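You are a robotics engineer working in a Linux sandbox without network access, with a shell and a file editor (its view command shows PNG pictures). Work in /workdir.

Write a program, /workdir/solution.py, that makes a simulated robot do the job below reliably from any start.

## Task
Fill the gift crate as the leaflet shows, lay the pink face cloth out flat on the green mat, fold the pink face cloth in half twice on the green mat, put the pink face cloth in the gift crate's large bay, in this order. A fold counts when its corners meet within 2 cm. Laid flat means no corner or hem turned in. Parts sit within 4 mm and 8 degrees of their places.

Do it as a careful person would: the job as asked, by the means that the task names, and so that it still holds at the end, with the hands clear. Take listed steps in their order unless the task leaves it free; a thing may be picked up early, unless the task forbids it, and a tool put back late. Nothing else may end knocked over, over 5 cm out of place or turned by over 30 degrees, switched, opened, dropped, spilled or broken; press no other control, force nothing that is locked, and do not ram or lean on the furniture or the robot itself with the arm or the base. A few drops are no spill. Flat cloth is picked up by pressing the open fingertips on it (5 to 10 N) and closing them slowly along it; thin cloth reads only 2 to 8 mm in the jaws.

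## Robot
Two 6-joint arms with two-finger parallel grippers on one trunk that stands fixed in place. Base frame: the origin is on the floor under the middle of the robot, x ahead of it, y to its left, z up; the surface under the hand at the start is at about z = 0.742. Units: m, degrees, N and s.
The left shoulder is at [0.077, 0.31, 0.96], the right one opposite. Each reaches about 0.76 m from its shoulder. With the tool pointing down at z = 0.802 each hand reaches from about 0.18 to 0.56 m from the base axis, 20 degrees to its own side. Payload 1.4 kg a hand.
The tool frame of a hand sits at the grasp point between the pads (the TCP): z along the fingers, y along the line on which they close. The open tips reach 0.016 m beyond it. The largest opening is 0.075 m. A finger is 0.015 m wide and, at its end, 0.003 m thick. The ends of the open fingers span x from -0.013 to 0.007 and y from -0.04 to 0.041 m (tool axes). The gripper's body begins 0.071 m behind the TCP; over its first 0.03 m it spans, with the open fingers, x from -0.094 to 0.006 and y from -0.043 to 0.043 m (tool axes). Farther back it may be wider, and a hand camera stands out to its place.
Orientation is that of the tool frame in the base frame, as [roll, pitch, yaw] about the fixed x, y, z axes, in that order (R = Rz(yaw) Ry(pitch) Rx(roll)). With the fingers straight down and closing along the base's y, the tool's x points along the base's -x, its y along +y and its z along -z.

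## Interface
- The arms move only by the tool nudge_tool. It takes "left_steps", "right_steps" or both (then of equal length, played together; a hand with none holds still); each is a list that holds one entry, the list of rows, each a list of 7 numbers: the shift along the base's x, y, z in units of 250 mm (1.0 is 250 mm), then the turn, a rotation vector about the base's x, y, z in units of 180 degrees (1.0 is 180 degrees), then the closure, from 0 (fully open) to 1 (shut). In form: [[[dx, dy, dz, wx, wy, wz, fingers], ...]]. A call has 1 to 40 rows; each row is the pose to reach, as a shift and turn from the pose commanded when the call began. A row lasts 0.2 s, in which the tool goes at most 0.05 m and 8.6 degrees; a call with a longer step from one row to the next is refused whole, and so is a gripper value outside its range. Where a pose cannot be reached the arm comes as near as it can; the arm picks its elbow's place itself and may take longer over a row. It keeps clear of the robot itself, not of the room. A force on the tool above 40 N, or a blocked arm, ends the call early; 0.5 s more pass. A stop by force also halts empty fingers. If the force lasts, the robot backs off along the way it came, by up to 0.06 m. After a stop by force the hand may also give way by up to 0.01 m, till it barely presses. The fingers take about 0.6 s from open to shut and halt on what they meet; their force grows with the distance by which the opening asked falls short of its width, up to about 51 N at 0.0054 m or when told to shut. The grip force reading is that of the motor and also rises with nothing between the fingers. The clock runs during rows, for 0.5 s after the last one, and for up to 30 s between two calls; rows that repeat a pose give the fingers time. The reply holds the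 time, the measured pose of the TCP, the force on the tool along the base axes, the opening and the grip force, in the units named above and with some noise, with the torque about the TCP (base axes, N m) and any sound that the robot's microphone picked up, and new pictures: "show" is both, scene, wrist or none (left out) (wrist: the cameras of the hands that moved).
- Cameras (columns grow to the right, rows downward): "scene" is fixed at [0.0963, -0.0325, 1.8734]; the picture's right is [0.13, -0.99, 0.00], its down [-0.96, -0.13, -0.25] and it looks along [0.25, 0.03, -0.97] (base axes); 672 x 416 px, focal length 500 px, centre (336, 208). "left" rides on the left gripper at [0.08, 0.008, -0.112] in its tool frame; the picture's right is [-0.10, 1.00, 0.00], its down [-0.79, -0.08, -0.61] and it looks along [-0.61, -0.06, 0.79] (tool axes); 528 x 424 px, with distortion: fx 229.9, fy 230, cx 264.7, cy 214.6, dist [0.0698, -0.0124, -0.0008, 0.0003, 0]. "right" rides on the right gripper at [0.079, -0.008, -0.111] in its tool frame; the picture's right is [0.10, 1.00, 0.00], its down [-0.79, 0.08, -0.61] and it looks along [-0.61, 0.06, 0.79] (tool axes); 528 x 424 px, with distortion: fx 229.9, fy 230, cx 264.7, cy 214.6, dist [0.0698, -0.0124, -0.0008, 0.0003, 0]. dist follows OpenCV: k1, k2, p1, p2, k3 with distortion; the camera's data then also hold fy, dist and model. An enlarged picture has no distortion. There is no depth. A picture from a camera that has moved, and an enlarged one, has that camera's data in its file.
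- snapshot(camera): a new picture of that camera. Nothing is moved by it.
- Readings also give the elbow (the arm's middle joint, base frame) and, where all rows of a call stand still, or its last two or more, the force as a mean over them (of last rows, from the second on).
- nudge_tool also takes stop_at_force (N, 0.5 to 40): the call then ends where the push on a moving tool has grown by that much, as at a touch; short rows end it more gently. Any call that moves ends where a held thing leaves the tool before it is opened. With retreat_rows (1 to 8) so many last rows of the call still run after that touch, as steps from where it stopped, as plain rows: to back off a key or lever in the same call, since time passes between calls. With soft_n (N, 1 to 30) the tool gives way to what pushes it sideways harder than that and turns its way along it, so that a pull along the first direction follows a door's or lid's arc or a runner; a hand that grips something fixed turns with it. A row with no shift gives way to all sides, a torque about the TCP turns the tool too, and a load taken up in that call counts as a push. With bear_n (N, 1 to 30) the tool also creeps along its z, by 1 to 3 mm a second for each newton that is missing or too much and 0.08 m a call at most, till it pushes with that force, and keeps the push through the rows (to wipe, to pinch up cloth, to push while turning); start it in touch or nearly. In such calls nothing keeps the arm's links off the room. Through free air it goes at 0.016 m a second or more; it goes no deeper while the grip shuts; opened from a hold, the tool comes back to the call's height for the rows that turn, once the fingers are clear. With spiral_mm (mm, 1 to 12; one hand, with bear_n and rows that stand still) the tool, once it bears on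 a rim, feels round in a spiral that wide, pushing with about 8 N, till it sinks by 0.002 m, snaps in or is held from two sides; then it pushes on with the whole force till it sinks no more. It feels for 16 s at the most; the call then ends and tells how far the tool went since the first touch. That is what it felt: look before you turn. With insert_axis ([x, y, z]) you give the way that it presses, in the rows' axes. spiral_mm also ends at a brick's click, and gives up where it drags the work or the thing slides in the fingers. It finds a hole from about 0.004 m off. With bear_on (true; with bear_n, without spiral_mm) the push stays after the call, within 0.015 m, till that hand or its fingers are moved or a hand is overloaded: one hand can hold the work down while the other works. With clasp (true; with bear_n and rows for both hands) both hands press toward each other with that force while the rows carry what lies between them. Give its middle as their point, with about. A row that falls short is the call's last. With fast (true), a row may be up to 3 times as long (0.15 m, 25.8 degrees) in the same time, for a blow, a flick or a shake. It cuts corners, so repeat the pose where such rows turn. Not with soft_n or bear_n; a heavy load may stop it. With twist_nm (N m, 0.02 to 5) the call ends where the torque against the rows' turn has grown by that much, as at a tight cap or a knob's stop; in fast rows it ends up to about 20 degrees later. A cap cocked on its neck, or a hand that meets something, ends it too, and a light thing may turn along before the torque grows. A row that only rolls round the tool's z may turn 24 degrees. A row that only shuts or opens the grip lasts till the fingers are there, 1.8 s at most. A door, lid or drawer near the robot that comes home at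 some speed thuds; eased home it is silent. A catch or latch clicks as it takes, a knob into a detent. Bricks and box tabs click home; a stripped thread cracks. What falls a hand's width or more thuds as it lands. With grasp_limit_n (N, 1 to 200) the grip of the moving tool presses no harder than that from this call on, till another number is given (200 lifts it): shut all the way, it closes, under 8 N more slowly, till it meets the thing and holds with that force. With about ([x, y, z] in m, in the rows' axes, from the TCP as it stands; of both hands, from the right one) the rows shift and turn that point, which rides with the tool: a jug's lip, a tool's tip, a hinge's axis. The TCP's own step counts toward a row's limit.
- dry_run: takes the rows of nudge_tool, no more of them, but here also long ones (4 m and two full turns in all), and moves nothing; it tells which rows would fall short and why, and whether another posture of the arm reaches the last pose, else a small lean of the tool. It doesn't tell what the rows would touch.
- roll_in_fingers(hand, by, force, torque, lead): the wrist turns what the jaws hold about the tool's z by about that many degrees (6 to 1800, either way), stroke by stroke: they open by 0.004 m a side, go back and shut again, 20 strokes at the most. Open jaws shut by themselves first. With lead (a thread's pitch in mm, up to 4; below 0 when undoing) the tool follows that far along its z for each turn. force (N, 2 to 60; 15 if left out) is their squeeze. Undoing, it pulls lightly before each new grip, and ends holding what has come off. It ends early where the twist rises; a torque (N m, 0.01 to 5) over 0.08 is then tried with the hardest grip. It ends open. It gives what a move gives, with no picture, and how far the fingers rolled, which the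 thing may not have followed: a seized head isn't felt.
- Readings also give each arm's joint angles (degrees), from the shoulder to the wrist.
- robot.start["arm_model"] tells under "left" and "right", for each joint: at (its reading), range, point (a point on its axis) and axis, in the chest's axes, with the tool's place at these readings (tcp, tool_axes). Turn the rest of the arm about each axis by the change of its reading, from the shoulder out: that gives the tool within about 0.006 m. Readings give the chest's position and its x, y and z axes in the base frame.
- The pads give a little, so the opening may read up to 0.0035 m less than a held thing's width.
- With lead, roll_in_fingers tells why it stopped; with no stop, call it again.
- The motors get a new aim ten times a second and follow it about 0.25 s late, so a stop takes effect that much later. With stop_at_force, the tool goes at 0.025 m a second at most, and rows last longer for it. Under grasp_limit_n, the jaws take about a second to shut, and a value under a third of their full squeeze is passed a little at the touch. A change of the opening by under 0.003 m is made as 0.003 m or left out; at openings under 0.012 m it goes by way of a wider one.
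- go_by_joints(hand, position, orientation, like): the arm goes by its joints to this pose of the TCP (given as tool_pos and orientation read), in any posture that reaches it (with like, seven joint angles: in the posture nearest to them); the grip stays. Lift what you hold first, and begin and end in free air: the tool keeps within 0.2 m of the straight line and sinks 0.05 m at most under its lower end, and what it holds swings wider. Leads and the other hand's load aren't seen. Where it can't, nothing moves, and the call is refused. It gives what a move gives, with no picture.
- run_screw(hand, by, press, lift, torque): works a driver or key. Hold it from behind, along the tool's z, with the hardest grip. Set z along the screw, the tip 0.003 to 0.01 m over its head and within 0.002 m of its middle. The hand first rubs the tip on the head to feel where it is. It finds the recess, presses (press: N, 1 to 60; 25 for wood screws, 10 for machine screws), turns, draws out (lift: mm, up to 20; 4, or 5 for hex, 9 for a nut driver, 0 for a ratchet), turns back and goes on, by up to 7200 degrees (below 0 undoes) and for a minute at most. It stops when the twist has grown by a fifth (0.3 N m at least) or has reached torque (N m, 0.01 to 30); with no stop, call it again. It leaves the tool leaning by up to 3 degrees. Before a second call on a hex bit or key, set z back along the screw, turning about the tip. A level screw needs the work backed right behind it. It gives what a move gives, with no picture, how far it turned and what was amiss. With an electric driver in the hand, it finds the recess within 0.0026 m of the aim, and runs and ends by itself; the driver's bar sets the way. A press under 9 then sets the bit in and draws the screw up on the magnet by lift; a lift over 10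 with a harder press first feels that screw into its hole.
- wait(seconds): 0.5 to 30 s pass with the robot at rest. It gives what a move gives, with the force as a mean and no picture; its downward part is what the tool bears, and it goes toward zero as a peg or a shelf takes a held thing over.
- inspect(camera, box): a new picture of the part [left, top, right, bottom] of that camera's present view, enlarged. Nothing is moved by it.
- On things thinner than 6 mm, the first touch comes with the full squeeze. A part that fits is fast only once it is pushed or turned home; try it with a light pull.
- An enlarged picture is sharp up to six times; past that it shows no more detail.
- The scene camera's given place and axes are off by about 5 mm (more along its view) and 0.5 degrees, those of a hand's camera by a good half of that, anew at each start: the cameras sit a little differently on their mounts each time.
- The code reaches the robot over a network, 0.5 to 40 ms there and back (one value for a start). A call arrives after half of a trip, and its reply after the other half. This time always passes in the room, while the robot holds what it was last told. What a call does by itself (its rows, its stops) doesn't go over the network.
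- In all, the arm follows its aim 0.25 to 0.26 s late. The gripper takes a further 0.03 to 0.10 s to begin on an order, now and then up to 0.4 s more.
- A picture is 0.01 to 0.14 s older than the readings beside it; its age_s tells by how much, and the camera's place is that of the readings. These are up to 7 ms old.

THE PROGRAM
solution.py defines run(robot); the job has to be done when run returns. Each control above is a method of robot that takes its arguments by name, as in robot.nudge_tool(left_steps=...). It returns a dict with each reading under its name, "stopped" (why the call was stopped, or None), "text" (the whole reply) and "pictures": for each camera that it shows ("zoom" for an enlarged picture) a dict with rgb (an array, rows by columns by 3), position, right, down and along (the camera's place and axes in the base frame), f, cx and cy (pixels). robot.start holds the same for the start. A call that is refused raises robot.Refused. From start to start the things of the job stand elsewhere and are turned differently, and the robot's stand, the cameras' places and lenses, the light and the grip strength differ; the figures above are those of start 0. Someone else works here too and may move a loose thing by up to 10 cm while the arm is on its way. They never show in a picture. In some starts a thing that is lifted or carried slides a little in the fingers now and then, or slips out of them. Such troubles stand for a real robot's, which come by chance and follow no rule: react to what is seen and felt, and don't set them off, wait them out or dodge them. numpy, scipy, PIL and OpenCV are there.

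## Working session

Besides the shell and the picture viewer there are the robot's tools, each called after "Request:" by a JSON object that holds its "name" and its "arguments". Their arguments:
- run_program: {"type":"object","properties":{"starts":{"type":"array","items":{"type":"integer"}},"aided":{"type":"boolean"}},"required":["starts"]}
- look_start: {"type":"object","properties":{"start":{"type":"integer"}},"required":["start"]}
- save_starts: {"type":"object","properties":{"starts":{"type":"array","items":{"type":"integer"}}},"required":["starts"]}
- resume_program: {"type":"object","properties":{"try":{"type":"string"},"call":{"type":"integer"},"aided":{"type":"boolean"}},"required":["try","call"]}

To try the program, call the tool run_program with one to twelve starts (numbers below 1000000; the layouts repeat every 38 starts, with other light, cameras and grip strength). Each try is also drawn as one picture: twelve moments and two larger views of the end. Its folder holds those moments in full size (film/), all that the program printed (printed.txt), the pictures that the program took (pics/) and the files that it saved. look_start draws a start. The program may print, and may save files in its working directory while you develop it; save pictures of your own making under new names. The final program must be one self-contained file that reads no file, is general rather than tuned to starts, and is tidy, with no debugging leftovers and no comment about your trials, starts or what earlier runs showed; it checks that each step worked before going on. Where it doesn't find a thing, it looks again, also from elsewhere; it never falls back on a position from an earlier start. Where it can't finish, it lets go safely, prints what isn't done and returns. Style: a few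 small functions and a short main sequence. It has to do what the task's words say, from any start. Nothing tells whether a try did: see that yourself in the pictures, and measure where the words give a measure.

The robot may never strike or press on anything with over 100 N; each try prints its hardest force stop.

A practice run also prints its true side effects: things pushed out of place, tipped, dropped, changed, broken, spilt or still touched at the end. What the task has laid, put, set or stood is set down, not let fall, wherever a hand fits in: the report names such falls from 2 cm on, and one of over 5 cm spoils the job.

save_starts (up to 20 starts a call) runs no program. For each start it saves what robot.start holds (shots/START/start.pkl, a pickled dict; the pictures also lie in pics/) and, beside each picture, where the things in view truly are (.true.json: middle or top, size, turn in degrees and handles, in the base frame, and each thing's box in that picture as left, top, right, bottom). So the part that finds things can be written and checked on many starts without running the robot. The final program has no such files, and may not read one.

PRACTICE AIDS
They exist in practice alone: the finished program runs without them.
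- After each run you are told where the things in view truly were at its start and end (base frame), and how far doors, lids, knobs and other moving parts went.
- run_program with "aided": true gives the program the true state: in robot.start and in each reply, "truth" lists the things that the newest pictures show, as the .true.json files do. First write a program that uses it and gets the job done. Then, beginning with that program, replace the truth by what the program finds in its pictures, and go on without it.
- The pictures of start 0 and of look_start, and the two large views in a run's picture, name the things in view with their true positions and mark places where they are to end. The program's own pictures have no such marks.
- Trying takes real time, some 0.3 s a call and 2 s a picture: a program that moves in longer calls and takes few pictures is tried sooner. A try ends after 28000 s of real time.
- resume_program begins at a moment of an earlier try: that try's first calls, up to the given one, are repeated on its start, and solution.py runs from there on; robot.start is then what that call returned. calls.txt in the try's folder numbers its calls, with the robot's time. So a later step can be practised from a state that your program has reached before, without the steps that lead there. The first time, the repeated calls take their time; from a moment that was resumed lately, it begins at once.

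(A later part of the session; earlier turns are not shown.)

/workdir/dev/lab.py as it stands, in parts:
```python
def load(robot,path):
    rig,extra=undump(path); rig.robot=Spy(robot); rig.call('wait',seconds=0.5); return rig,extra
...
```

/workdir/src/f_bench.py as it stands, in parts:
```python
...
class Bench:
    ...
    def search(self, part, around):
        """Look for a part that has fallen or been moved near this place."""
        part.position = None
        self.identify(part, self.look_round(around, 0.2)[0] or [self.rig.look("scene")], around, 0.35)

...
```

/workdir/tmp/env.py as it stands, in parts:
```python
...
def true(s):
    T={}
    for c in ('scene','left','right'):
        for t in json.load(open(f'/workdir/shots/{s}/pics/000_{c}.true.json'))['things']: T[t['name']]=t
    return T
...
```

```bash
cd /workdir && ls runs/049_start47/pics | tr '\n' ' ' | cut -c1-1500; echo; cat tmp/grid.py; grep -n "def fit_part" -B2 -A40 src/e_things.py; grep -n "def is_shown" -A14 src/e_things.py
```

```text
000_left.json 000_left.png 000_right.json 000_right.png 000_scene.json 000_scene.png 001_zoom.json 001_zoom.png 003_zoom.json 003_zoom.png 005_zoom.json 005_zoom.png 006_zoom.json 006_zoom.png 012_zoom.json 012_zoom.png 016_zoom.json 016_zoom.png 020_zoom.json 020_zoom.png 024_zoom.json 024_zoom.png 029_zoom.json 029_zoom.png 033_zoom.json 033_zoom.png 037_zoom.json 037_zoom.png 038_zoom.json 038_zoom.png 043_zoom.json 043_zoom.png 053_zoom.json 053_zoom.png 065_zoom.json 065_zoom.png 074_zoom.json 074_zoom.png 077_zoom.json 077_zoom.png 080_zoom.json 080_zoom.png 083_zoom.json 083_zoom.png 087_zoom.json 087_zoom.png 090_zoom.json 090_zoom.png 093_zoom.json 093_zoom.png 097_zoom.json 097_zoom.png 100_zoom.json 100_zoom.png 105_zoom.json 105_zoom.png 110_zoom.json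 110_zoom.png 119_zoom.json 119_zoom.png 132_zoom.json 132_zoom.png 140_zoom.json 140_zoom.png 142_zoom.json 142_zoom.png 145_zoom.json 145_zoom.png 149_zoom.json 149_zoom.png 152_zoom.json 152_zoom.png 155_zoom.json 155_zoom.png 159_zoom.json 159_zoom.png 164_zoom.json 164_zoom.png 168_zoom.json 168_zoom.png 171_zoom.json 171_zoom.png 174_zoom.json 174_zoom.png 176_zoom.json 176_zoom.png 179_zoom.json 179_zoom.png 181_zoom.json 181_zoom.png 184_zoom.json 184_zoom.png 186_zoom.json 186_zoom.png 190_zoom.json 190_zoom.png 192_zoom.json 192_zoom.png 195_zoom.json 195_zoom.png 197_zoom.json 197_zoom.png 201_zoom.json 201_zoom.png 205_zoom.json 205_zoom.png 207_zoom.json 207_zoom.png 210_zoom.json 210_zoom.png 212_zoom.js

import cv2,sys,numpy as np
def grid(ims,cols,out,scale=1.0):
    h=max(i.shape[0] for i in ims); w=max(i.shape[1] for i in ims)
    ims=[cv2.copyMakeBorder(i if i.ndim==3 else cv2.cvtColor(i,cv2.COLOR_GRAY2BGR),0,h-i.shape[0],0,w-i.shape[1],0) for i in ims]
    while len(ims)%cols: ims.append(np.zeros_like(ims[0]))
    g=np.vstack([np.hstack(ims[i:i+cols]) for i in range(0,len(ims),cols)])
    if scale!=1: g=cv2.resize(g,None,fx=scale,fy=scale,interpolation=cv2.INTER_AREA)
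    cv2.imwrite(out,g)
if __name__=='__main__':
    cols=int(sys.argv[1]); sc=float(sys.argv[2]); ims=[]
    for f in sys.argv[3:]:
        im=cv2.imread(f); cv2.putText(im,f.split('/')[-1][:-4],(3,18),0,0.6,(0,255,255),2); ims.append(im)
    grid(ims,cols,'/workdir/tmp/a.png',sc)
143-
144-
145:def fit_part(view, part, spread, above=-1.0):
146-    """A part as it lies on its outline in a view, leaving out its foot up to a height, and the fit."""
147-    for scale in (1.0, 0.4):
148-        middle, axes, fit = fit_body(view, part.outline(view, above), part.middle, part.axes, scale * np.array(spread), part.edge)
149-        part = part.posed(middle, axes)
150-    return part, fit
151-
152-
153-def is_shown(view, part, fit):
154-    """Whether a fitted part has both its outline and its colour in a view."""
155-    pixels = view.project(part.position + np.mgrid[-3:4, -3:4, 0:8].reshape(3, -1).T * part.size / [9, 9, 7] @ part.axes.T)
156-    own = part.colour(view.tint(view.sample(view.rgb, pixels)))[view.shows(pixels)]
157-    return fit.seen.mean() > 0.3 and fit.share > 0.5 and len(own) > 40 and (own.mean() > 0.1 or fit.share > 0.75)
158-
159-
160-def spot(part, views, around, radius):
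161-    """Find a standing part by its colours and its outline. Returns whether it was found."""
162-    points = grid(around, radius, 0.004)
163-    evidence = coloured(views, points, part.colours)
164-    for _ in range(3):
165-        score, place, yaw = best_match(evidence, points, part.size[:2], [0] if part.is_round else np.arange(-90, 90, 7.5),
166-                                       0.016, part.is_round)
167-        guess = replace(part, position=at(place, TABLE_Z + 0.001), axes=spin(yaw))
168-        fits = [(view, *fit_part(view, guess, (0.007, 0.007, 0.001, 0.3, 0.3, 6))) for view in views]
169-        shown = [(fit.met.mean(), found) for view, found, fit in fits if is_shown(view, found, fit)]
170-        if score > 0.04 and len(shown) >= 0.5 * max(sum(fit.seen.mean() > 0.7 for _, _, fit in fits), 1):
171-            part.position = np.median([found.position for _, found in shown], 0)
172-            part.axes = max(shown, key=lambda pair: pair[0])[1].axes
173-            return True
174-        evidence[length(points - place) < 0.03] = 0
175-    return False
176-
177-
178-def colour_spots(part, views, around, radius):
179-    """The points in space round which the views agree best on a part's main colour."""
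180-    points, heights = grid(around, radius, 0.004), TABLE_Z + np.arange(0.005, 0.08, 0.007)
181-    shares = np.array([coloured(views, points, [(part.colours[0][0], (0,))], z, 2) for z in heights]) ** 3
182-    scores = ndimage.gaussian_filter(shares, (1, 3, 3)) - ndimage.gaussian_filter(shares, (1, 16, 16))
183-    peaks = np.argwhere((scores == ndimage.maximum_filter(scores, (23, 25, 25))) & (scores > 0.02))
184-    return [at(points[i, j], heights[k]) for k, i, j in sorted(peaks, key=lambda cell: -scores[tuple(cell)])[:3]]
185-
153:def is_shown(view, part, fit):
154-    """Whether a fitted part has both its outline and its colour in a view."""
155-    pixels = view.project(part.position + np.mgrid[-3:4, -3:4, 0:8].reshape(3, -1).T * part.size / [9, 9, 7] @ part.axes.T)
156-    own = part.colour(view.tint(view.sample(view.rgb, pixels)))[view.shows(pixels)]
157-    return fit.seen.mean() > 0.3 and fit.share > 0.5 and len(own) > 40 and (own.mean() > 0.1 or fit.share > 0.75)
158-
159-
160-def spot(part, views, around, radius):
161-    """Find a standing part by its colours and its outline. Returns whether it was found."""
162-    points = grid(around, radius, 0.004)
163-    evidence = coloured(views, points, part.colours)
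164-    for _ in range(3):
165-        score, place, yaw = best_match(evidence, points, part.size[:2], [0] if part.is_round else np.arange(-90, 90, 7.5),
166-                                       0.016, part.is_round)
167-        guess = replace(part, position=at(place, TABLE_Z + 0.001), axes=spin(yaw))
```

```bash
cd /workdir/runs/049_start47/pics && python3 ../../../tmp/grid.py 3 0.7 137_zoom.png 140_zoom.png 142_zoom.png 171_zoom.png 174_zoom.png 237_zoom.png 2>&1 | tail -3; ls | grep png | sed -n 28,80p | tr '\n' ' '; cat 140_zoom.json | head -c 600
```

```text
    h=max(i.shape[0] for i in ims); w=max(i.shape[1] for i in ims)
          ^^^^^^^
AttributeError: 'NoneType' object has no attribute 'shape'
105_zoom.png 110_zoom.png 119_zoom.png 132_zoom.png 140_zoom.png 142_zoom.png 145_zoom.png 149_zoom.png 152_zoom.png 155_zoom.png 159_zoom.png 164_zoom.png 168_zoom.png 171_zoom.png 174_zoom.png 176_zoom.png 179_zoom.png 181_zoom.png 184_zoom.png 186_zoom.png 190_zoom.png 192_zoom.png 195_zoom.png 197_zoom.png 201_zoom.png 205_zoom.png 207_zoom.png 210_zoom.png 212_zoom.png 215_zoom.png 217_zoom.png 221_zoom.png 223_zoom.png 226_zoom.png 228_zoom.png 231_zoom.png 233_zoom.png 238_zoom.png 240_zoom.png 243_zoom.png 245_zoom.png 249_zoom.png 251_zoom.png 256_zoom.png 258_zoom.png 261_zoom.png 263_zoom.png 266_zoom.png 268_zoom.png 272_zoom.png 276_zoom.png 278_zoom.png 281_zoom.png {"position": [0.3646, -0.3271, 0.9656], "right": [-0.99, -0.1393, -0.0249], "down": [-0.1275, 0.8016, 0.5842], "along": [-0.0613, 0.5815, -0.8112], "f": 241.2, "cx": 264.8, "cy": 214.4, "age_s": 0.047}
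```

```bash
cd /workdir/runs/049_start47/pics && python3 - <<'E'
import json,glob,numpy as np
for f in sorted(glob.glob('*_zoom.json'))[20:110]:
    d=json.load(open(f)); p=np.array(d['position'])
    if abs(p[1]-.28)<.08 and p[0]>.5 and p[2]<1.1: print(f,p,d['along'],d['f'])
E
grep -c . ../calls.txt; grep -n inspect ../calls.txt | sed -n 30,45p; ls | wc -l; ls | tail -3
```

```text
164_zoom.json [0.5511 0.2733 0.8944] [0.9478, -0.113, -0.2983] 241.2
201_zoom.json [0.5544 0.2808 0.8949] [0.9491, -0.1038, -0.2977] 241.2
272_zoom.json [0.5568 0.2941 0.8912] [0.9356, -0.2092, -0.2844] 241.2
308_zoom.json [0.5561 0.2718 0.8923] [0.9579, -0.0583, -0.2813] 241.2
343_zoom.json [0.5531 0.2739 0.8965] [0.9504, -0.0624, -0.3049] 241.2
828
117:117 178.5 s inspect
120:120 181.6 s inspect
123:123 184.0 s inspect
126:126 186.1 s inspect
129:129 188.4 s inspect
133:133 192.3 s inspect
137:137 205.8 s inspect
141:141 209.9 s inspect
143:143 211.0 s inspect
146:146 213.4 s inspect
148:148 214.4 s inspect
151:151 216.7 s inspect
153:153 217.7 s inspect
156:156 220.1 s inspect
158:158 221.1 s inspect
161:161 224.7 s inspect
550
883_zoom.png
885_zoom.json
885_zoom.png
```

```bash
cd /workdir/runs/049_start47/pics && python3 ../../../tmp/grid.py 3 0.9 164_zoom.png 201_zoom.png 272_zoom.png 308_zoom.png 343_zoom.png ../v516_hover.jpg; grep -n "def fit_body" -A48 /workdir/src/b_view.py
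```

```text
(no output)
```

View /workdir/tmp/a.png

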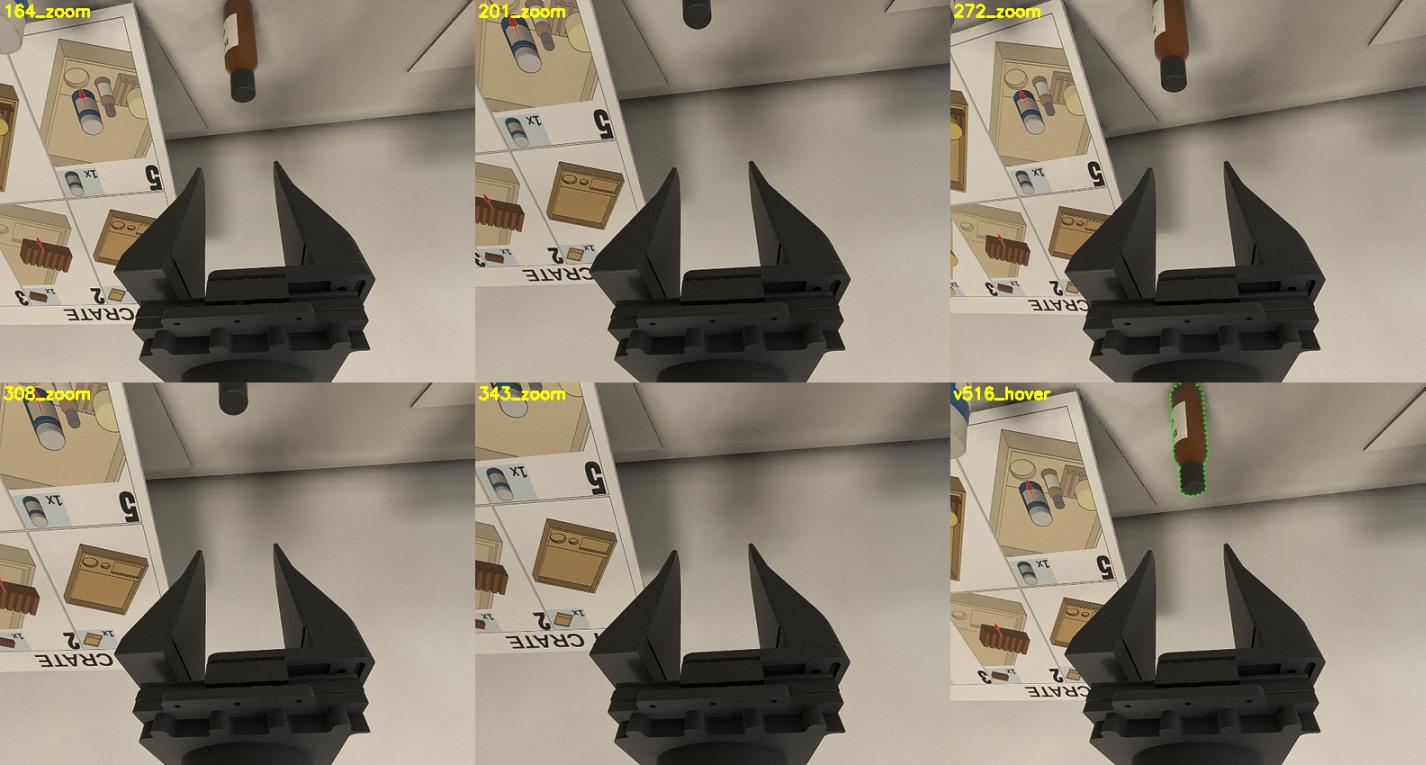

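```bash
cd /workdir && cat src/c_arm.py
```

```text
# ---------------------------------------------------------------- arms

JOINTS = [0, 1, 3, 4, 5, 6]  # the third reading belongs to no joint
UPPER_ARM, FOREARM, WRIST, HAND, HAND_OFFSET, ELBOW_STRAIGHT = 0.2638, 0.2522, 0.0743, 0.165, 0.0441, 13.6
CAMERA = np.array([0.08, 0.0, -0.112])
FINGER_EDGE = np.array([[0.0056, 0.0080, -0.012], [0.0056, 0.0055, 0.002], [0.0056, 0.0030, 0.016],
                        [0.0056, 0.0006, 0.016], [-0.0018, -0.0002, 0.016], [-0.022, 0.0007, 0.0]])
FINGER_BASE = np.array([[0.0056, 0.024, -0.05], [0.0056, 0.027, -0.065], [0.0056, 0.0, -0.065], [-0.08, 0.0, -0.05]])
PALM = np.array(list(itertools.product((-0.094, 0.006), (-0.048, 0.048), (-0.06, -0.15))))


def both_fingers(points, gap):
    one = points + [0, gap / 2, 0]
    return one, one * [1, -1, 1]


def hand_points(position, turn, opening=OPEN):
    """Points on a hand at this pose, and how far the hand reaches round each."""
    corners = np.r_[FINGER_EDGE[[4, 2, 0]], FINGER_BASE[[1, 3]], FINGER_EDGE[5:]]
    finger = np.r_[corners, polyline(corners, 3)[:, 0]]
    points = np.r_[np.linspace(CAMERA, [0.115, 0, -0.16], 3), np.linspace([-0.044, 0, -0.11], [-0.044, 0, -0.24], 3),
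                   np.concatenate(both_fingers(finger, opening)), [[0.042, 0, -0.07]],
                   PALM[::2], polyline(PALM[[0, 4, 6, 2]], 4)[:, 0]]
    return position + points @ turn.T, np.r_[[0.022] * 3, [0.04] * 3, np.zeros(len(points) - 6)]


class Arm:
    """Kinematics and the latest readings of one arm."""

    def __init__(self, name, start):
        model, chest = start["arm_model"][name], np.array(start["chest position"])
        self.name, self.side = name, 1 if name == "left" else -1
        self.zero, self.limits = np.array(model["at"]), np.array(model["range"])
        self.points, self.axes = np.array(model["point"]) + chest, np.array(model["axis"], float)
        self.home = np.array(model["tcp"]) + chest, np.array(model["tool_axes"]).T
        self.base = at(self.points[0], self.points[1, 2])
        self.opening, self.failures = OPEN, []
        self.finger_fits = [(np.zeros(3), np.eye(3) / 0.003 ** 2)]
        self.read(start)
        camera = start["pictures"][name]
        self.mount = (self.turn.T @ (camera["position"] - self.position),
                      self.turn.T @ np.stack([camera["right"], camera["down"], camera["along"]], 1))

    def read(self, reply):
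        self.position = np.array(reply[self.name + "_tool_pos"])
        self.turn = Rotation.from_euler("xyz", reply[self.name + "_orientation"], degrees=True).as_matrix()
        self.joints = np.array(reply[self.name + "_joint angles"])
        self.gap = reply[self.name + "_finger_gap"]
        self.force = np.array(reply.get(self.name + "_mean force", reply[self.name + "_ft_force"]))

    @property
    def finger_offset(self):
        """Where the fingers are seen by the hand's camera, against where they should be (tool axes)."""
        return np.linalg.solve(sum(w for _, w in self.finger_fits), sum(w @ x for x, w in self.finger_fits))

    def forward(self, joints):
        """The tool's position and axes, and a point and the axis of each joint."""
        turn, shift, lines = np.eye(3), np.zeros(3), []
        for i in JOINTS:
            lines.append((turn @ self.points[i] + shift, turn @ self.axes[i]))
            step = rot(self.axes[i] * np.radians(joints[i] - self.zero[i]))
            turn, shift = turn @ step, shift + turn @ (self.points[i] - step @ self.points[i])
        return turn @ self.home[0] + shift, turn @ self.home[1], lines

    def inverse(self, position, turn):
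        """Joint angles for a pose; beyond reach the elbow's angle falls below straight."""
        along = turn[:, 2]
        wrist = position - HAND * along - HAND_OFFSET * turn[:, 0] - self.base
        out = unit(at(wrist, 0.0))
        pitch = np.arctan2(along @ out, along[2]) % (2 * np.pi)
        r, h = wrist @ out - 0.02 - WRIST * np.sin(pitch), wrist[2] - WRIST * np.cos(pitch)
        cosine = np.clip((r * r + h * h - UPPER_ARM ** 2 - FOREARM ** 2) / (2 * UPPER_ARM * FOREARM), -1, None)
        bend = np.arccos(min(cosine, 1))
        shoulder = np.degrees(np.arctan2(r, h) - np.arctan2(FOREARM * np.sin(bend), UPPER_ARM + FOREARM * np.cos(bend)))
        elbow = np.degrees(bend) + ELBOW_STRAIGHT - 60 * max(cosine - 1, 0)
        yaw_axis = np.cos(pitch) * out - np.sin(pitch) * UP
        roll = np.degrees(np.arctan2(np.cross(yaw_axis, turn[:, 0]) @ along, yaw_axis @ turn[:, 0]))
        swing = np.degrees(np.arcsin(np.clip(along @ np.cross(UP, out), -1, 1)))
        return np.array([-self.side * bearing(out), shoulder, 0, elbow, np.degrees(pitch) - shoulder - elbow,
                         90 + self.side * swing, -self.side * roll])

    def slack(self, position, turn):
        """Degrees left to the nearest joint limit or to a stretched elbow; below zero the pose is out of reach."""
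        joints = self.inverse(position, turn)
        room = np.minimum(joints - self.limits[:, 0], self.limits[:, 1] - joints)[JOINTS]
        return min(room.min(), (joints[3] - ELBOW_STRAIGHT - 6) / 2)

    def within_reach(self, position, turn):
        """This pose, or where it is too far, the same place of the fingertips with the tool leaning outward."""
        tips, axis = position + TIP * turn[:, 2], np.cross(unit(at(position - self.base, 0.0)), UP)
        for tilt in np.radians(np.arange(0, 40, 0.5)):
            leaning = rot(tilt * axis) @ turn
            joints = self.inverse(tips - TIP * leaning[:, 2], leaning)
            if joints[3] > ELBOW_STRAIGHT + 7 and joints[4] < self.limits[4, 1] - 1.5:
                return tips - TIP * leaning[:, 2], leaning
        return position, turn

    def outward(self, xy):
        return bearing(np.asarray(xy)[:2] - self.base[:2])

    def distance(self, xy):
        return length(np.asarray(xy)[:2] - self.base[:2])


def twist_columns(lines, pivot):
    return np.array([np.r_[np.cross(axis, pivot - point), axis] for point, axis in lines]).T


@dataclass
class Stance:
    """How the unknown errors move one camera in one posture. Twists are a shift of the pivot and a turn."""
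    camera: str
    joints: np.ndarray
    shared: np.ndarray
    own: np.ndarray
    play: np.ndarray

    @staticmethod
    def of(camera, pivot, arm=None, joints=np.zeros(7)):
        slide = np.eye(6)[:, :2] * 0.012
        shared = np.c_[slide, twist_columns([([0.4, 0, MAT_Z], UP)], pivot) * 0.02]
        if arm is None:
            return Stance(camera, joints, shared, np.diag([0.006] * 3 + [0.009] * 3), np.diag([1e-4] * 6))
        _, turn, lines = arm.forward(joints)
        jacobian = twist_columns(lines, pivot)
        mount = np.kron(np.diag([0.007, 0.03]), turn)
        return Stance(camera, joints, shared, np.c_[mount, jacobian * 0.025, np.eye(6)[:, :3] * 0.003],
                      jacobian * np.radians([0.35, 0.35, 0.45, 0.6, 0.7, 0.9]))

    def covariance(self, other):
        common = self.shared @ other.shared.T
        if self.camera != other.camera:
            return common
        apart = length(self.joints - other.joints)
        alike = 1.5 * np.exp(-0.5 * (apart / 60) ** 2) + 0.25 * np.exp(-apart / 6)
        return common + self.own @ other.own.T + alike * self.play @ other.play.T


class Calibration:
    """Learns from pictures of known things how far the cameras are from where they are read (a Gaussian process)."""

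    def __init__(self):
        self.records, self.gram, self.weights = [], np.zeros((0, 0)), np.zeros(0)

    def cross(self, stance):
        blocks = [stance.covariance(old) @ root.T for old, root, _ in self.records]
        return np.concatenate(blocks, 1) if blocks else np.zeros((6, 0))

    def twist(self, stance):
        return self.cross(stance) @ self.weights

    def doubt(self, stance):
        cross = self.cross(stance)
        known = cross @ np.linalg.solve(self.gram, cross.T)
        return stance.covariance(stance) - known + 0.06 * stance.play @ stance.play.T + 1e-8 * np.eye(6)

    def learn(self, stance, correction, information):
        """Take in a fit that corrected twist(stance), made with doubt(stance) as its prior."""
        values, vectors = np.linalg.eigh(information)
        root = (vectors * np.sqrt(np.maximum(values, 1.0))).T
        measured = root @ self.twist(stance) + root @ correction + np.linalg.solve(
            root.T, np.linalg.solve(self.doubt(stance), correction))
        cross = root @ self.cross(stance)
        own = root @ (stance.covariance(stance) + 0.03 * stance.play @ stance.play.T) @ root.T + np.eye(6)
        self.gram = np.block([[self.gram, cross.T], [cross, own]])
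        self.records.append((stance, root, measured))
        self.weights = np.linalg.solve(self.gram, np.concatenate([m for _, _, m in self.records]))
```

```bash
cd /workdir && cat src/d_rig.py
```

```text
# ---------------------------------------------------------------- moving and looking

SAFE_Z = 0.835  # above everything that stands on the table within reach
STAND_Z = 0.87  # the top of the plate that the arms stand on


@dataclass
class Goal:
    """A pose of a tool and an opening of its fingers; what is left out stays as it is."""
    position: np.ndarray = None
    turn: np.ndarray = None
    opening: float = None


def lowest(position, turn):
    """Height of the lowest point of a hand."""
    points, radii = hand_points(position, turn)
    return (points[:, 2] - radii).min()


def off_stand(position, turn, opening=OPEN):
    """How far a hand at this read pose keeps from the plate that the arms stand on."""
    points, radii = hand_points(position, turn, opening)
    beyond = np.stack([points[:, 0] - 0.162, abs(points[:, 1]) - 0.45, points[:, 2] - 0.855], 1)
    return (length(np.maximum(beyond, 0)) + np.minimum(beyond.max(1), 0) - radii).min()


def in_steps(paths, shift_limit, turn_limit):
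    """Paths of poses and openings, by hand, cut into steps that are no longer than this and keep time."""
    rows = {arm: path[:1] for arm, path in paths.items()}
    for stops in list(zip(*paths.values()))[1:]:
        legs = {arm: (rows[arm][-1], stop[0] - rows[arm][-1][0], rotvec(stop[1] @ rows[arm][-1][1].T), stop[2])
                for arm, stop in zip(paths, stops)}
        count = int(np.ceil(max(max(length(shift) / shift_limit, length(turn) / turn_limit, 1e-3)
                                for _, shift, turn, _ in legs.values())))
        for arm, ((position, axes, opening), shift, turn, wanted) in legs.items():
            rows[arm] += [(position + t * shift, rot(t * turn) @ axes, opening + t * (wanted - opening))
                          for t in np.arange(1, count + 1) / count]
    return rows


def mat_edge(inside, outside):
    return is_green(inside) * is_table(outside)


def finger_edge(inside, _outside):
    return ramp(length(inside[..., :2] - [-0.03, 0.1]), 0.25, 0.15) * ramp(inside[..., 2], -0.4, -0.7)


class Rig:
    """The robot, moved and seen in true coordinates."""

    def __init__(self, robot):
        self.robot = robot
        self.left, self.right = self.arms = [Arm(name, robot.start) for name in ("left", "right")]
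        self.frames = {name: [0, 0, *picture["rgb"].shape[1::-1]] for name, picture in robot.start["pictures"].items()}
        self.whites, self.wide = {}, {}
        self.calibration = Calibration()
        self.mat, self.mat_yaw = None, 0.0

    def other(self, arm):
        return self.right if arm is self.left else self.left

    def nearer(self, place):
        return min(self.arms, key=lambda arm: arm.distance(place))

    def call(self, control, **arguments):
        reply = getattr(self.robot, control)(**arguments)
        for arm in self.arms:
            arm.read(reply)
        return reply

    def corrected(self, arm, position, turn, joints):
        twist = self.calibration.twist(Stance.of(arm.name, position, arm, joints))
        true_turn = rot(twist[3:]) @ turn
        return position + twist[:3] + true_turn @ arm.finger_offset, true_turn

    def pose(self, arm):
        """The true position and axes of a tool."""
        return self.corrected(arm, arm.position, arm.turn, arm.joints)

    def reading(self, arm, position, turn):
        """The pose that is read when the tool truly has this one."""
        read, read_turn = position, turn
        for _ in range(2):
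            true, true_turn = self.corrected(arm, read, read_turn, arm.inverse(read, read_turn))
            read, read_turn = read + position - true, turn @ true_turn.T @ read_turn
        return read, read_turn

    def slack(self, arm, position, turn):
        return arm.slack(*self.reading(arm, position, turn))

    def play(self, rows, **options):
        """Send rows of read poses and openings, by hand. Returns why the motion stopped early, or None."""
        origins, count = {arm: (arm.position, arm.turn) for arm in rows}, max(map(len, rows.values()))
        for first in range(0, count, 40):
            steps = {}
            for arm, path in rows.items():
                (position, turn), part = origins[arm], (path + path[-1:] * (count - len(path)))[first:first + 40]
                steps[arm.name + "_steps"] = [[[*((p - position) / 0.25).tolist(), *(rotvec(t @ turn.T) / np.pi).tolist(),
                                                float(np.clip(1 - o / OPEN, 0, 1))] for p, t, o in part]]
                origins[arm], arm.opening = part[-1][:2], part[-1][2]
            stopped = self.call("nudge_tool", **steps, **options)["stopped"]
            if stopped:
                return stopped
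        return None

    def through(self, paths, speed=0.2, rest=0, **options):
        """Move in straight lines through read poses and openings, all hands in step, at up to speed (m/s)."""
        rows = in_steps({arm: [(arm.position, arm.turn, arm.opening), *path] for arm, path in paths.items()},
                        0.2 * speed, min(0.13, speed))
        rows = in_steps({arm: path[:1] + [(*arm.within_reach(p, t), o) for p, t, o in path[1:]]
                         for arm, path in rows.items()}, 0.048, 0.145)
        stopped = self.play({arm: path[1:] + path[-1:] * rest for arm, path in rows.items()}, **options)
        if not stopped and any(length(arm.position - path[-1][0]) > 0.025 for arm, path in rows.items()):
            return "the hand did not get there"
        return stopped

    def move(self, goals, speed=0.2, **options):
        """Move in straight lines through each hand's list of goals."""
        paths = {}
        for arm, wanted in goals.items():
            (position, turn), opening, paths[arm] = self.pose(arm), arm.opening, []
            for goal in wanted:
                position = position if goal.position is None else np.asarray(goal.position, float)
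                turn = turn if goal.turn is None else goal.turn
                opening = opening if goal.opening is None else goal.opening
                paths[arm].append((*self.reading(arm, position, turn), opening))
        return self.through(paths, speed, **options)

    def go(self, arm, position=None, turn=None, opening=None, speed=0.2, **options):
        return self.move({arm: [Goal(position, turn, opening)]}, speed, **options)

    def shift(self, arm, by, speed=0.1, **options):
        return self.through({arm: [(arm.position + by, arm.turn, arm.opening)]}, speed, **options)

    def settle(self, goals, within=0.0015, speed=0.1, **options):
        """Go to a pose with each hand, and again while friction leaves one short of it."""
        for _ in range(3):
            stopped = self.move({arm: [goal] for arm, goal in goals.items()}, speed, **options)
            if stopped or all(length(self.pose(arm)[0] - goal.position) < within for arm, goal in goals.items()):
                return stopped
        return None

    def fingers(self, arm, opening, rows=2, **options):
        steps = [(arm.position, arm.turn, arm.opening + (opening - arm.opening) * (i + 1) / rows) for i in range(rows)]
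        return self.play({arm: steps + steps[-1:]}, **options)

    def off_leaflets(self, points):
        """How far these points keep from where leaflets may lean behind the mat."""
        return 0.195 + 0.35 * (points[..., 2] - TABLE_Z) - (points[..., :2] - self.mat) @ heading(self.mat_yaw)

    def in_the_clear(self, arm, position, turn, floor):
        """A read pose raised above floor, and the same drawn back from the leaflets."""
        raised = position + UP * max(floor - lowest(position, turn), 0)
        for _ in range(15):
            raised = raised + UP * 0.01 * (off_stand(raised, turn) < 0.012)
        points, radii = hand_points(raised, turn)
        back = 0 if self.mat is None else max((radii - self.off_leaflets(points)).max(), 0)
        return raised, raised - back * at(heading(arm.outward(position)), 0)

    def route(self, arm, end, opening, floor):
        """A path by the joints to a read pose, above floor and clear of the leaflets, and whether it is at full stretch."""
        out, back = self.in_the_clear(arm, arm.position, arm.turn, floor), self.in_the_clear(arm, *end, floor)
        first, last = arm.inverse(out[1], arm.turn), arm.inverse(back[1], end[1])
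        path = [(p, arm.turn, arm.opening) for p in out]
        for t in np.linspace(0, 1, int(abs(last - first).max() / 14) + 2)[1:-1]:
            p, axes, _ = arm.forward(first + t * (last - first))
            path.append((self.in_the_clear(arm, p, axes, floor)[1], axes, opening))
        path += [(p, end[1], opening) for p in (back[1], back[0], end[0])]
        before = [arm.position] + [p for p, _, _ in path]
        path = [stop for stop, p in zip(path[:-1], before) if length(stop[0] - p) > 0.003] + path[-1:]
        return path, min(first[3], last[3]) < ELBOW_STRAIGHT + 20

    def travel(self, arm, position, turn, opening=None, floor=SAFE_Z, speed=0.22):
        """Go to a pose. A hand that is held up steps toward free air and tries again. Returns whether it got there."""
        opening, end = arm.opening if opening is None else opening, self.reading(arm, np.asarray(position, float), turn)
        for attempt in range(3):
            if attempt:
                self.shift(arm, 0.035 * unit(arm.base + [0.3, 0, -0.02] - arm.position))
            path, stretched = self.route(arm, end, opening, floor)
            stopped = self.through({arm: path}, 0.6 * speed if stretched or attempt else speed)
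            if not stopped or "left the tool" in stopped:
                break
        return not stopped

    def park(self, arm):
        """Take a hand out of the other's way."""
        position, turn = arm.base + [0.17, arm.side * 0.24, 0.02], fingers_down(arm.side * 55)
        if length(arm.position - position) > 0.04:
            self.travel(arm, position, turn, OPEN, floor=0.9)

    def picture(self, camera, box):
        """A picture with the camera's pose as it is read."""
        data = self.robot.inspect(camera=camera, box=[int(round(b)) for b in box])["pictures"]["zoom"]
        view = View(data["rgb"].astype(np.float32), np.array(data["position"]),
                    np.stack([data["right"], data["down"], data["along"]], 1), data["f"],
                    np.array([data["cx"], data["cy"]]), hidden=np.zeros(data["rgb"].shape[:2], np.uint8))
        if box == self.frames[camera]:
            self.whites[camera] = table_white(view.rgb, self.whites.get(camera))
            self.wide[camera] = view.f, view.centre
        view.white = self.whites[camera]
        return view

    def look(self, camera, at_points=None):
        """A view by a camera, the whole or enlarged on some points, with its pose refined on the mat's edges."""
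        arm = next((arm for arm in self.arms if arm.name == camera), None)
        if arm is not None:
            self.call("wait", seconds=0.5)
        pivot = arm.position if arm else np.array([0.1, 0.0, 1.8])
        stance = Stance.of(camera, pivot, arm, arm.joints) if arm else Stance.of(camera, pivot)
        view = self.picture(camera, self.frames[camera] if at_points is None else self.box(camera, at_points))
        if arm is not None:
            view = self.without_hand(arm, view)
        if self.mat is not None:
            edges, twist = polyline(at(self.mat_corners(), MAT_Z), 70), self.calibration.twist(stance)
            fit = fit_outline(view.shifted(twist, pivot), lambda x: pixel_pairs(view.shifted(twist + x, pivot), edges),
                              self.calibration.doubt(stance), mat_edge)
            if fit.met.sum() >= 15 and fit.share > 0.25:
                self.calibration.learn(stance, fit.x, fit.information)
        return view.shifted(self.calibration.twist(stance), pivot)

    def box(self, camera, points):
        """The part of a camera's picture in which these points lie."""
        arm = next((arm for arm in self.arms if arm.name == camera), None)
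        if arm is None:
            position, axes = self.scene_pose
        else:
            position, turn = self.pose(arm)
            position = position + turn @ (arm.mount[0] - arm.finger_offset)
            axes = turn @ arm.mount[1]
        pixels = View(None, position, axes, *self.wide[camera]).project(points)
        size = np.array(self.frames[camera][2:])
        half = np.minimum((np.ptp(pixels, axis=0) / 2 + 6).clip(size / 12), size / 2)
        middle = np.clip((pixels.max(0) + pixels.min(0)) / 2, half, size - half)
        return [*(middle - half), *(middle + half)]

    def without_hand(self, arm, view):
        """Mask the hand and the robot's stand in the hand's own picture, and measure where the open fingers are."""
        if len(arm.finger_fits) < 5 and arm.gap > OPEN - 0.001:
            one, two = both_fingers(FINGER_EDGE, OPEN)
            edges = np.r_[polyline(one, 7, False), polyline(two[::-1], 7, False)]
            fit = fit_outline(view, lambda x: pixel_pairs(view, placed(edges, arm.position + arm.turn @ x, arm.turn)),
                              np.eye(3) * 0.003 ** 2, finger_edge)
            if fit.met.sum() > 0.6 * len(edges):
                arm.finger_fits.append((fit.x, fit.information))
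        if view.position[2] > STAND_Z:
            x, y, _ = view.on_plane(np.indices(view.hidden.T.shape).T, STAND_Z).transpose(2, 0, 1)
            view = replace(view, hidden=np.uint8((x < 0.168) & (abs(y) < 0.42)))
        pieces = (*both_fingers(np.r_[FINGER_EDGE, FINGER_BASE], arm.gap), PALM)
        return view.without([arm.position + (piece + arm.finger_offset) @ arm.turn.T for piece in pieces])

    def mat_corners(self):
        return rectangle(MAT_SIZE, self.mat, self.mat_yaw)

    def off_mat(self, points):
        """How far these points lie outside the mat."""
        return (abs((points[..., :2] - self.mat) @ spin(self.mat_yaw)[:2, :2]) - MAT_SIZE / 2).max(-1)

    def on_mat(self, x, y):
        """A place given from the mat's middle along its sides."""
        return self.mat + spin(self.mat_yaw)[:2, :2] @ [x, y]


def grid(centre, half, step):
    """Points of a level square grid: rows go along y and columns along x."""
    ticks = np.arange(-half, half + step / 2, step)
    return np.stack(np.meshgrid(ticks, ticks), -1) + centre[:2]


def from_above(view, points, z):
    """The tints that a view shows at points of a level plane, and whether it shows them."""
    pixels = view.project(at(points, z))
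    return view.tint(view.sample(view.rgb, pixels)), view.shows(pixels)


def best_match(evidence, points, size, yaws, border=0.0, is_round=False):
    """Where a rectangle or a disc best covers the evidence on a grid, with none in its border: score, place, yaw."""
    step, found = points[0, 1, 0] - points[0, 0, 0], []
    around = grid(np.zeros(2), step * np.ceil((length(size) / 2 + border) / step), step)
    for yaw in yaws:
        beyond = length(around) - size[0] / 2 if is_round else (abs(around @ spin(yaw)[:2, :2]) - np.divide(size, 2)).max(-1)
        inside, outside = ramp(beyond, step / 2, -step / 2), (beyond > border / 3) & (beyond < border)
        kernel = np.float32(inside / inside.sum() - outside / max(outside.sum(), 1))
        score = cv2.GaussianBlur(cv2.filter2D(np.float32(evidence), -1, kernel), (0, 0), 0.7)
        found.append((score.max() - 1e-5 * abs(yaw), np.unravel_index(score.argmax(), score.shape), yaw))
    score, cell, yaw = max(found)
    return score, points[cell], yaw


def find_mat(rig):
    """Find the green mat, by the fixed camera and the hands' cameras."""
    points = grid(np.array([0.45, 0.0]), 0.7, 0.005)
    for attempt in range(3):
        evidence = 0
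        for camera, trust in (("scene", 1.0), ("left", 0.2), ("right", 0.2)):
            view = rig.look(camera)
            colours, seen = from_above(view, points, MAT_Z)
            evidence += trust * seen * (is_green(colours) - is_table(colours))
            if camera == "scene":
                rig.scene_pose = view.position, view.axes
        score, place, yaw = best_match(evidence, points, MAT_SIZE, np.arange(-30, 30.1, 1.5))
        if score > (0.45 if attempt == 0 else 0.2):
            rig.mat, rig.mat_yaw = place, yaw
            return
        for arm in rig.arms:
            rig.travel(arm, arm.base + [0.22, arm.side * (0.2 - 0.3 * attempt), 0.03],
                       fingers_down(arm.side * 15 * (1 - 3 * attempt)))
    raise Trouble("the green mat was not found")


def clear_of_room(rig, position, turn):
    """Whether a hand keeps above the things on the table, and off the robot's stand and the leaflets."""
    points, radii = hand_points(position, turn)
    return (lowest(position, turn) > SAFE_Z and off_stand(position, turn) > 0.025 and points[:, 0].min() > 0.1
            and (rig.off_leaflets(points) > radii).all())


def viewpoints(rig, arm, points, distances=(0.26, 0.32, 0.38, 0.44, 0.5, 0.56), along=-UP):
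    """Poses from which a hand's camera shows these points past its fingers, best first, each with its yaw."""
    middle, found = points.mean(0), []
    for yaw, lean, distance in itertools.product(arm.outward(middle) + np.arange(-105, 106, 15), (-12, 0, 12, 24, 36), distances):
        turn = fingers_down(yaw, lean)
        axes = turn @ arm.mount[1]
        sight = axes @ unit(np.array([0, -0.46, 1]))
        eye = middle - distance * sight
        position = eye - turn @ arm.mount[0]
        if arm.slack(position, turn) < 7 or not clear_of_room(rig, position, turn):
            continue
        local = (points - eye) @ axes
        u, v = local[:, :2].T / local[:, 2]
        margin = np.minimum(np.minimum(1.05 - abs(u), v + 0.88), np.clip(0.8 * (abs(u) - 0.35), 0, 0.5) - 0.12 - v)
        over_stand = points[:, 0] + (eye[0] - points[:, 0]) * (0.89 - points[:, 2]) / (eye[2] - points[:, 2]) - 0.17
        missed = np.minimum(np.minimum(margin, 3 * over_stand), 0).mean()
        effort = abs(arm.inverse(position, turn) - arm.joints).max() / 400
        found.append((30 * missed - distance + sight @ along - effort, yaw, position, turn))
    return [pose[1:] for pose in sorted(found, key=lambda pose: -pose[0])]


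def tour(rig, arm, points, count, apart=40, **options):
    """Take a hand's camera to places, some degrees apart, from which it sees these points."""
    used = []
    for yaw, position, turn in viewpoints(rig, arm, points, **options):
        if len(used) < count and all(abs(wrap(yaw - old)) >= apart for old in used):
            used.append(yaw)
            rig.travel(arm, position, turn)
            yield


def look_along(rig, region, ways):
    """Whole and enlarged views of a region by the nearer hand: from straight above, and aslant along these bearings."""
    arm, distances = rig.nearer(region.mean(0)), min(np.ptp(region[:, 0]), 0.14) + np.array([0.11, 0.15, 0.19, 0.25])
    rig.park(rig.other(arm))
    views = [(rig.look(arm.name), rig.look(arm.name, region)) for sight in [-UP] + [unit(at(heading(way), -1)) for way in ways]
             for _ in tour(rig, arm, region, 1, distances=distances, along=3 * sight)]
    return [whole for whole, _ in views], [enlarged for _, enlarged in views]
```

```bash
cd /workdir && python3 - <<'E'
import glob,re
rows=[]
for f in sorted(glob.glob('runs/04[4-9]_start*/log.txt')):
    L=[l for l in open(f) if 'left?' not in l]
    for i,l in enumerate(L[:-2]):
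        m=re.search(r'PLAN (.*?) (-?[\d.]+) (left|right) yaw (\S+) lean (\S+) roll',l)
        if m:
            lean=float(m[5]); n=L[i+1].split()
            if len(n)>2 and n[2]=='LOST': rows.append((lean,f[5:17],m[1],m[3],'LOST',n[-1],re.sub(r'.*FOUND','',L[i+2].strip())[-90:]))
            elif len(n)>2 and n[2]=='hover' and abs(lean)>=20: rows.append((lean,f[5:17],m[1],m[3],' '.join(n[2:])))
for r in sorted(rows,key=lambda r:r[0]): print(*r)
E
```

```text
-40.0 049_start45/ round soap right hover [-0.5, 2.1, 0.6] err [0.4, 0.8, 1.6] tilt 94 fit 1.0/1.00
-33.0 047_start15/ round soap left hover True [0.5, 0.2, -4.3] err [-0.6, 0.5, -3.4] tilt 0 fit 1.0/0.97
-33.0 048_start26/ round soap left hover True [1.9, -0.3, -2.1] err [8.7, -1.3, -1.2] tilt 0 fit 1.0/0.99
-22.0 047_start13/ round soap left hover True [0.9, -0.5, -2.3] err [8.6, -0.3, -1.6] tilt 0 fit 1.0/0.97
-22.0 047_start17/ soap dish left hover True [-1.5, -0.7, -1.6] err [-1.4, -0.1, -0.2] tilt 0 fit 1.0/0.96
-22.0 048_start29/ soap dish left hover True [-0.8, 0.4, -0.1] err [-7.5, -2.7, 1.3] tilt 0 fit 1.0/0.98
-22.0 048_start30/ soap dish left hover True [-3.9, 0.8, 0.9] err [-1.9, 0.6, 3.4] tilt 1 fit 1.0/0.98
-22.0 049_start51/ round soap left hover [0.5, -0.3, -2.4] err [1.7, -0.3, -1.6] tilt 0 fit 1.0/0.96
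-22.0 049_start52/ round soap left hover [1.1, -2.7, -5.9] err [-0.5, -2.6, -5.1] tilt 0 fit 1.0/1.00
-10.0 049_start54/ soap dish left LOST 1.0/0.24  soap dish spot [273,355,815] at [306,363,752] tilt 0 to 80 | true [296,360,752] tilt 0
-0.0 049_start37/ salt jar right LOST 1.0/0.72  salt jar spot [290,75,745] at [295,70,776] tilt 1 to 29 | true [299,72,775] tilt 0
-0.0 049_start52/ salt jar right LOST 1.0/0.72  salt jar spot [369,-35,745] at [359,-39,776] tilt 1 to -5 | true [359,-40,775] tilt 0
-0.0 049_start65/ soap dish left LOST 1.0/0.01  soap dish spot [512,243,815] at [577,234,752] tilt 0 to 117 | true [584,228,751] tilt 0
-0.0 049_start73/ soap dish right LOST 1.0/0.96  soap dish spot [275,98,787] at [268,76,754] tilt 0 to 165 | true [268,76,754] tilt 0
-0.0 049_start73/ round soap left LOST 1.0/0.09  round soap spot [251,186,766] at [250,185,752] tilt 1 to -0 | true [250,186,752] tilt 0
10.0 049_start56/ salt jar left LOST 1.0/0.49  salt jar spot [534,427,787] at [562,424,772] tilt 1 to -155 | true [550,430,773] tilt 0
20.0 047_start23/ salt jar left hover True [-0.4, -1.1, -1.0] err [0.5, -1.1, 0.1] tilt 0 fit 1.0/0.62
20.0 047_start3/l salt jar left hover True [-0.4, -0.9, -0.7] err [0.6, -0.4, 0.4] tilt 0 fit 1.0/0.65
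20.0 048_start25/ salt jar left hover True [-0.5, 0.7, -0.4] err [0.5, -0.9, 0.6] tilt 0 fit 1.0/0.60
20.0 048_start29/ bath oil vial left hover True [-1.0, -2.3, -2.5] err [-8.0, 4.9, -1.5] tilt 0 fit 1.0/0.81
20.0 048_start31/ bath oil vial left hover True [1.2, -1.2, -1.6] err [1.0, -0.7, -0.7] tilt 0 fit 1.0/0.86
20.0 049_start36/ salt jar left LOST 1.0/0.00  salt jar spot [484,236,745] at [492,233,772] tilt 0 to 170 | true [491,232,773] tilt 0
20.0 049_start56/ round soap left hover [-0.4, -0.7, -1.7] err [6.8, -0.0, -0.9] tilt 0 fit 1.0/0.87
20.0 049_start58/ salt jar left hover [0.1, -0.5, -0.9] err [0.3, -0.6, 0.0] tilt 0 fit 1.0/0.85
20.0 049_start65/ soap dish left hover [-0.1, -1.1, -0.7] err [-7.5, 4.5, 0.8] tilt 0 fit 1.0/0.99
30.0 047_start1/l round soap left hover True [1.7, 0.9, -1.7] err [1.1, 0.8, -0.8] tilt 0 fit 1.0/0.94
30.0 047_start12/ round soap left hover False [0.0, 0.0, 0.0] err [4.7, -7.3, 0.8] tilt 0 fit 1.0/0.03
30.0 048_start24/ salt jar left hover True [-0.1, -0.6, -1.0] err [0.8, -1.5, 0.2] tilt 0 fit 1.0/0.80
30.0 048_start30/ salt jar left hover True [0.1, -1.5, -0.7] err [0.7, -0.7, 0.3] tilt 0 fit 1.0/0.73
38.0 047_start22/ bath oil vial left hover True [2.5, 0.2, -0.6] err [4.1, 1.2, 0.4] tilt 0 fit 1.0/0.84
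38.0 048_start26/ salt jar left hover True [1.1, -1.0, -1.8] err [8.5, -5.3, -0.8] tilt 0 fit 1.0/0.80
38.0 048_start35/ salt jar left hover True [-0.4, 0.4, -3.4] err [-0.3, 0.5, -2.4] tilt 0 fit 1.0/0.95
38.0 049_start37/ salt jar left hover [-0.1, 0.4, -0.4] err [-5.3, 8.1, 0.6] tilt 0 fit 1.0/0.82
38.0 049_start47/ bath oil vial left LOST 1.0/0.33 ath oil vial spot [721,281,745] at [680,279,779] tilt 0 to -90 | true [686,268,776] tilt 0
38.0 049_start47/ bath oil vial left LOST 1.0/0.06  bath oil vial spot [678,561,815] | true [686,268,776] tilt 0
38.0 049_start47/ bath oil vial left LOST 1.0/0.35  bath oil vial spot [743,12,745] | true [686,268,776] tilt 0
38.0 049_start47/ bath oil vial left LOST 1.0/0.05 th oil vial spot [695,280,766] at [678,278,779] tilt 1 to -154 | true [686,268,776] tilt 0
38.0 049_start47/ bath oil vial left LOST 1.0/0.00 ath oil vial spot [669,276,780] at [680,277,777] tilt 0 to -52 | true [686,268,776] tilt 0
38.0 049_start47/ bath oil vial left LOST 1.0/0.13  bath oil vial spot [602,539,815] | true [686,268,776] tilt 0
38.0 049_start47/ bath oil vial left LOST 1.0/0.06  bath oil vial spot [669,624,745] | true [686,268,776] tilt 0
45.0 047_start12/ round soap left hover True [0.6, -2.4, -0.4] err [7.1, -10.4, -1.3] tilt 0 fit 1.0/0.83
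45.0 047_start21/ bath oil vial right hover True [3.2, 1.3, 0.6] err [0.8, 2.1, 0.5] tilt 90 fit 1.0/0.93
45.0 048_start32/ bath oil vial left hover True [1.8, -3.7, -1.2] err [1.3, -3.6, -0.2] tilt 0 fit 1.0/0.94
45.0 048_start33/ bath oil vial right hover True [4.0, 1.6, 1.5] err [4.8, 1.2, 2.5] tilt 0 fit 1.0/0.96
45.0 049_start47/ bath oil vial left hover [2.1, 3.6, -1.5] err [-4.3, 10.5, -0.6] tilt 0 fit 1.0/0.93
50.0 048_start28/ bath oil vial left hover True [1.4, -10.3, 0.4] err [-6.2, -3.2, 1.4] tilt 0 fit 1.0/0.92
54.0 047_start22/ salt jar left hover True [5.3, 0.6, -1.6] err [6.9, 1.6, -0.5] tilt 0 fit 1.0/0.65
54.0 047_start8/l round soap left hover True [3.7, 5.5, -3.0] err [3.0, 5.4, -2.0] tilt 0 fit 1.0/0.83
54.0 049_start73/ salt jar left hover [0.4, 1.0, -1.0] err [1.2, 0.8, -0.1] tilt 0 fit 1.0/0.73
58.0 047_start17/ bath oil vial left hover True [1.2, 1.7, -0.9] err [0.5, 0.4, 0.1] tilt 0 fit 0.9/0.78
58.0 048_start32/ salt jar left hover True [2.0, -6.1, 0.1] err [3.2, -6.2, 1.1] tilt 0 fit 1.0/0.75
58.0 049_start42/ salt jar left hover [-0.0, 1.2, -0.1] err [0.7, 0.1, 1.1] tilt 0 fit 0.9/0.71
58.0 049_start42/ salt jar left hover [5.6, -3.7, -1.9] err [6.3, -3.5, -0.8] tilt 0 fit 0.9/0.89
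58.0 049_start47/ salt jar left hover [8.8, 3.3, -3.7] err [6.2, 8.9, -2.6] tilt 0 fit 1.0/0.95
```

```bash
cd /workdir; ls shots | tr '\n' ' '; python3 - <<'E'
import json
for s in (9,):
    d=json.load(open(f'shots/{s}/pics/000_scene.true.json'))
    for t in (d if isinstance(d,list) else d['things']): print({k:v for k,v in t.items() if k not in('box','own_corners')})
E
```

```text
0 1 10 11 12 13 14 15 16 17 18 19 2 20 21 22 23 24 25 26 27 28 29 3 30 31 32 33 34 35 36 37 4 5 6 7 8 9 {'name': 'soap dish', 'centre': [0.24, 0.313, 0.751], 'size': [0.085, 0.056, 0.023], 'yaw': -13.0, 'tilt': 0, 'foot_top_z': [0.74, 0.763]}
{'name': 'round soap', 'centre': [0.482, 0.246, 0.753], 'size': [0.052, 0.052, 0.024], 'yaw': 59.0, 'tilt': 3, 'foot_top_z': [0.739, 0.767]}
{'name': 'bath oil vial', 'centre': [0.689, 0.262, 0.776], 'size': [0.024, 0.024, 0.072], 'yaw': -5.0, 'tilt': 0, 'foot_top_z': [0.74, 0.812]}
{'name': 'salt jar', 'centre': [0.618, 0.141, 0.773], 'size': [0.042, 0.042, 0.066], 'yaw': 86.0, 'tilt': 0, 'foot_top_z': [0.74, 0.806]}
{'name': 'pink face cloth', 'centre': [0.418, -0.018, 0.762], 'corners': [[0.355, 0.064, 0.765], [0.447, -0.151, 0.745], [0.501, -0.102, 0.765], [0.501, 0.052, 0.746]], 'top_z': 0.801, 'lies_open': 0.34}
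{'name': 'green mat', 'top': [0.383, 0.025, 0.742], 'size': [0.406, 0.376], 'yaw': 90.0}
{'name': "gift crate's large bay", 'top': [0.402, -0.3, 0.745], 'size': [0.188, 0.19], 'yaw': 90.0}
{'name': 'pink cap', 'centre': [0.344, 0.409, 0.753], 'size': [0.016, 0.016, 0.018], 'yaw': -90.0, 'tilt': 0, 'foot_top_z': [0.744, 0.762]}
{'name': 'yellow cap', 'centre': [0.303, 0.409, 0.753], 'size': [0.016, 0.016, 0.018], 'yaw': -90.0, 'tilt': 0, 'foot_top_z': [0.744, 0.762]}
{'name': 'green cap', 'centre': [0.262, 0.409, 0.753], 'size': [0.016, 0.016, 0.018], 'yaw': -90.0, 'tilt': 0, 'foot_top_z': [0.744, 0.762]}
{'name': 'green cap', 'centre': [0.344, 0.45, 0.753], 'size': [0.016, 0.016, 0.018], 'yaw': -90.0, 'tilt': 0, 'foot_top_z': [0.744, 0.762]}
{'name': 'yellow cap', 'centre': [0.303, 0.45, 0.753], 'size': [0.016, 0.016, 0.018], 'yaw': -90.0, 'tilt': 0, 'foot_top_z': [0.744, 0.762]}
{'name': 'display sign', 'centre': [0.458, 0.45, 0.78], 'size': [0.13, 0.006, 0.07], 'yaw': -90.0, 'tilt': 0, 'foot_top_z': [0.745, 0.815]}
{'name': 'cap tray', 'centre': [0.303, 0.45, 0.744], 'size': [0.15, 0.15, 0.009], 'yaw': -90.0, 'tilt': 0, 'foot_top_z': [0.74, 0.749]}
{'name': 'gift crate', 'centre': [0.358, -0.3, 0.756], 'size': [0.2, 0.29, 0.032], 'yaw': -90.0, 'tilt': 0, 'foot_top_z': [0.74, 0.772]}
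{'name': 'sign rest', 'centre': [0.458, 0.45, 0.749], 'size': [0.15, 0.044, 0.018], 'yaw': -90.0, 'tilt': 0, 'foot_top_z': [0.74, 0.758]}
```

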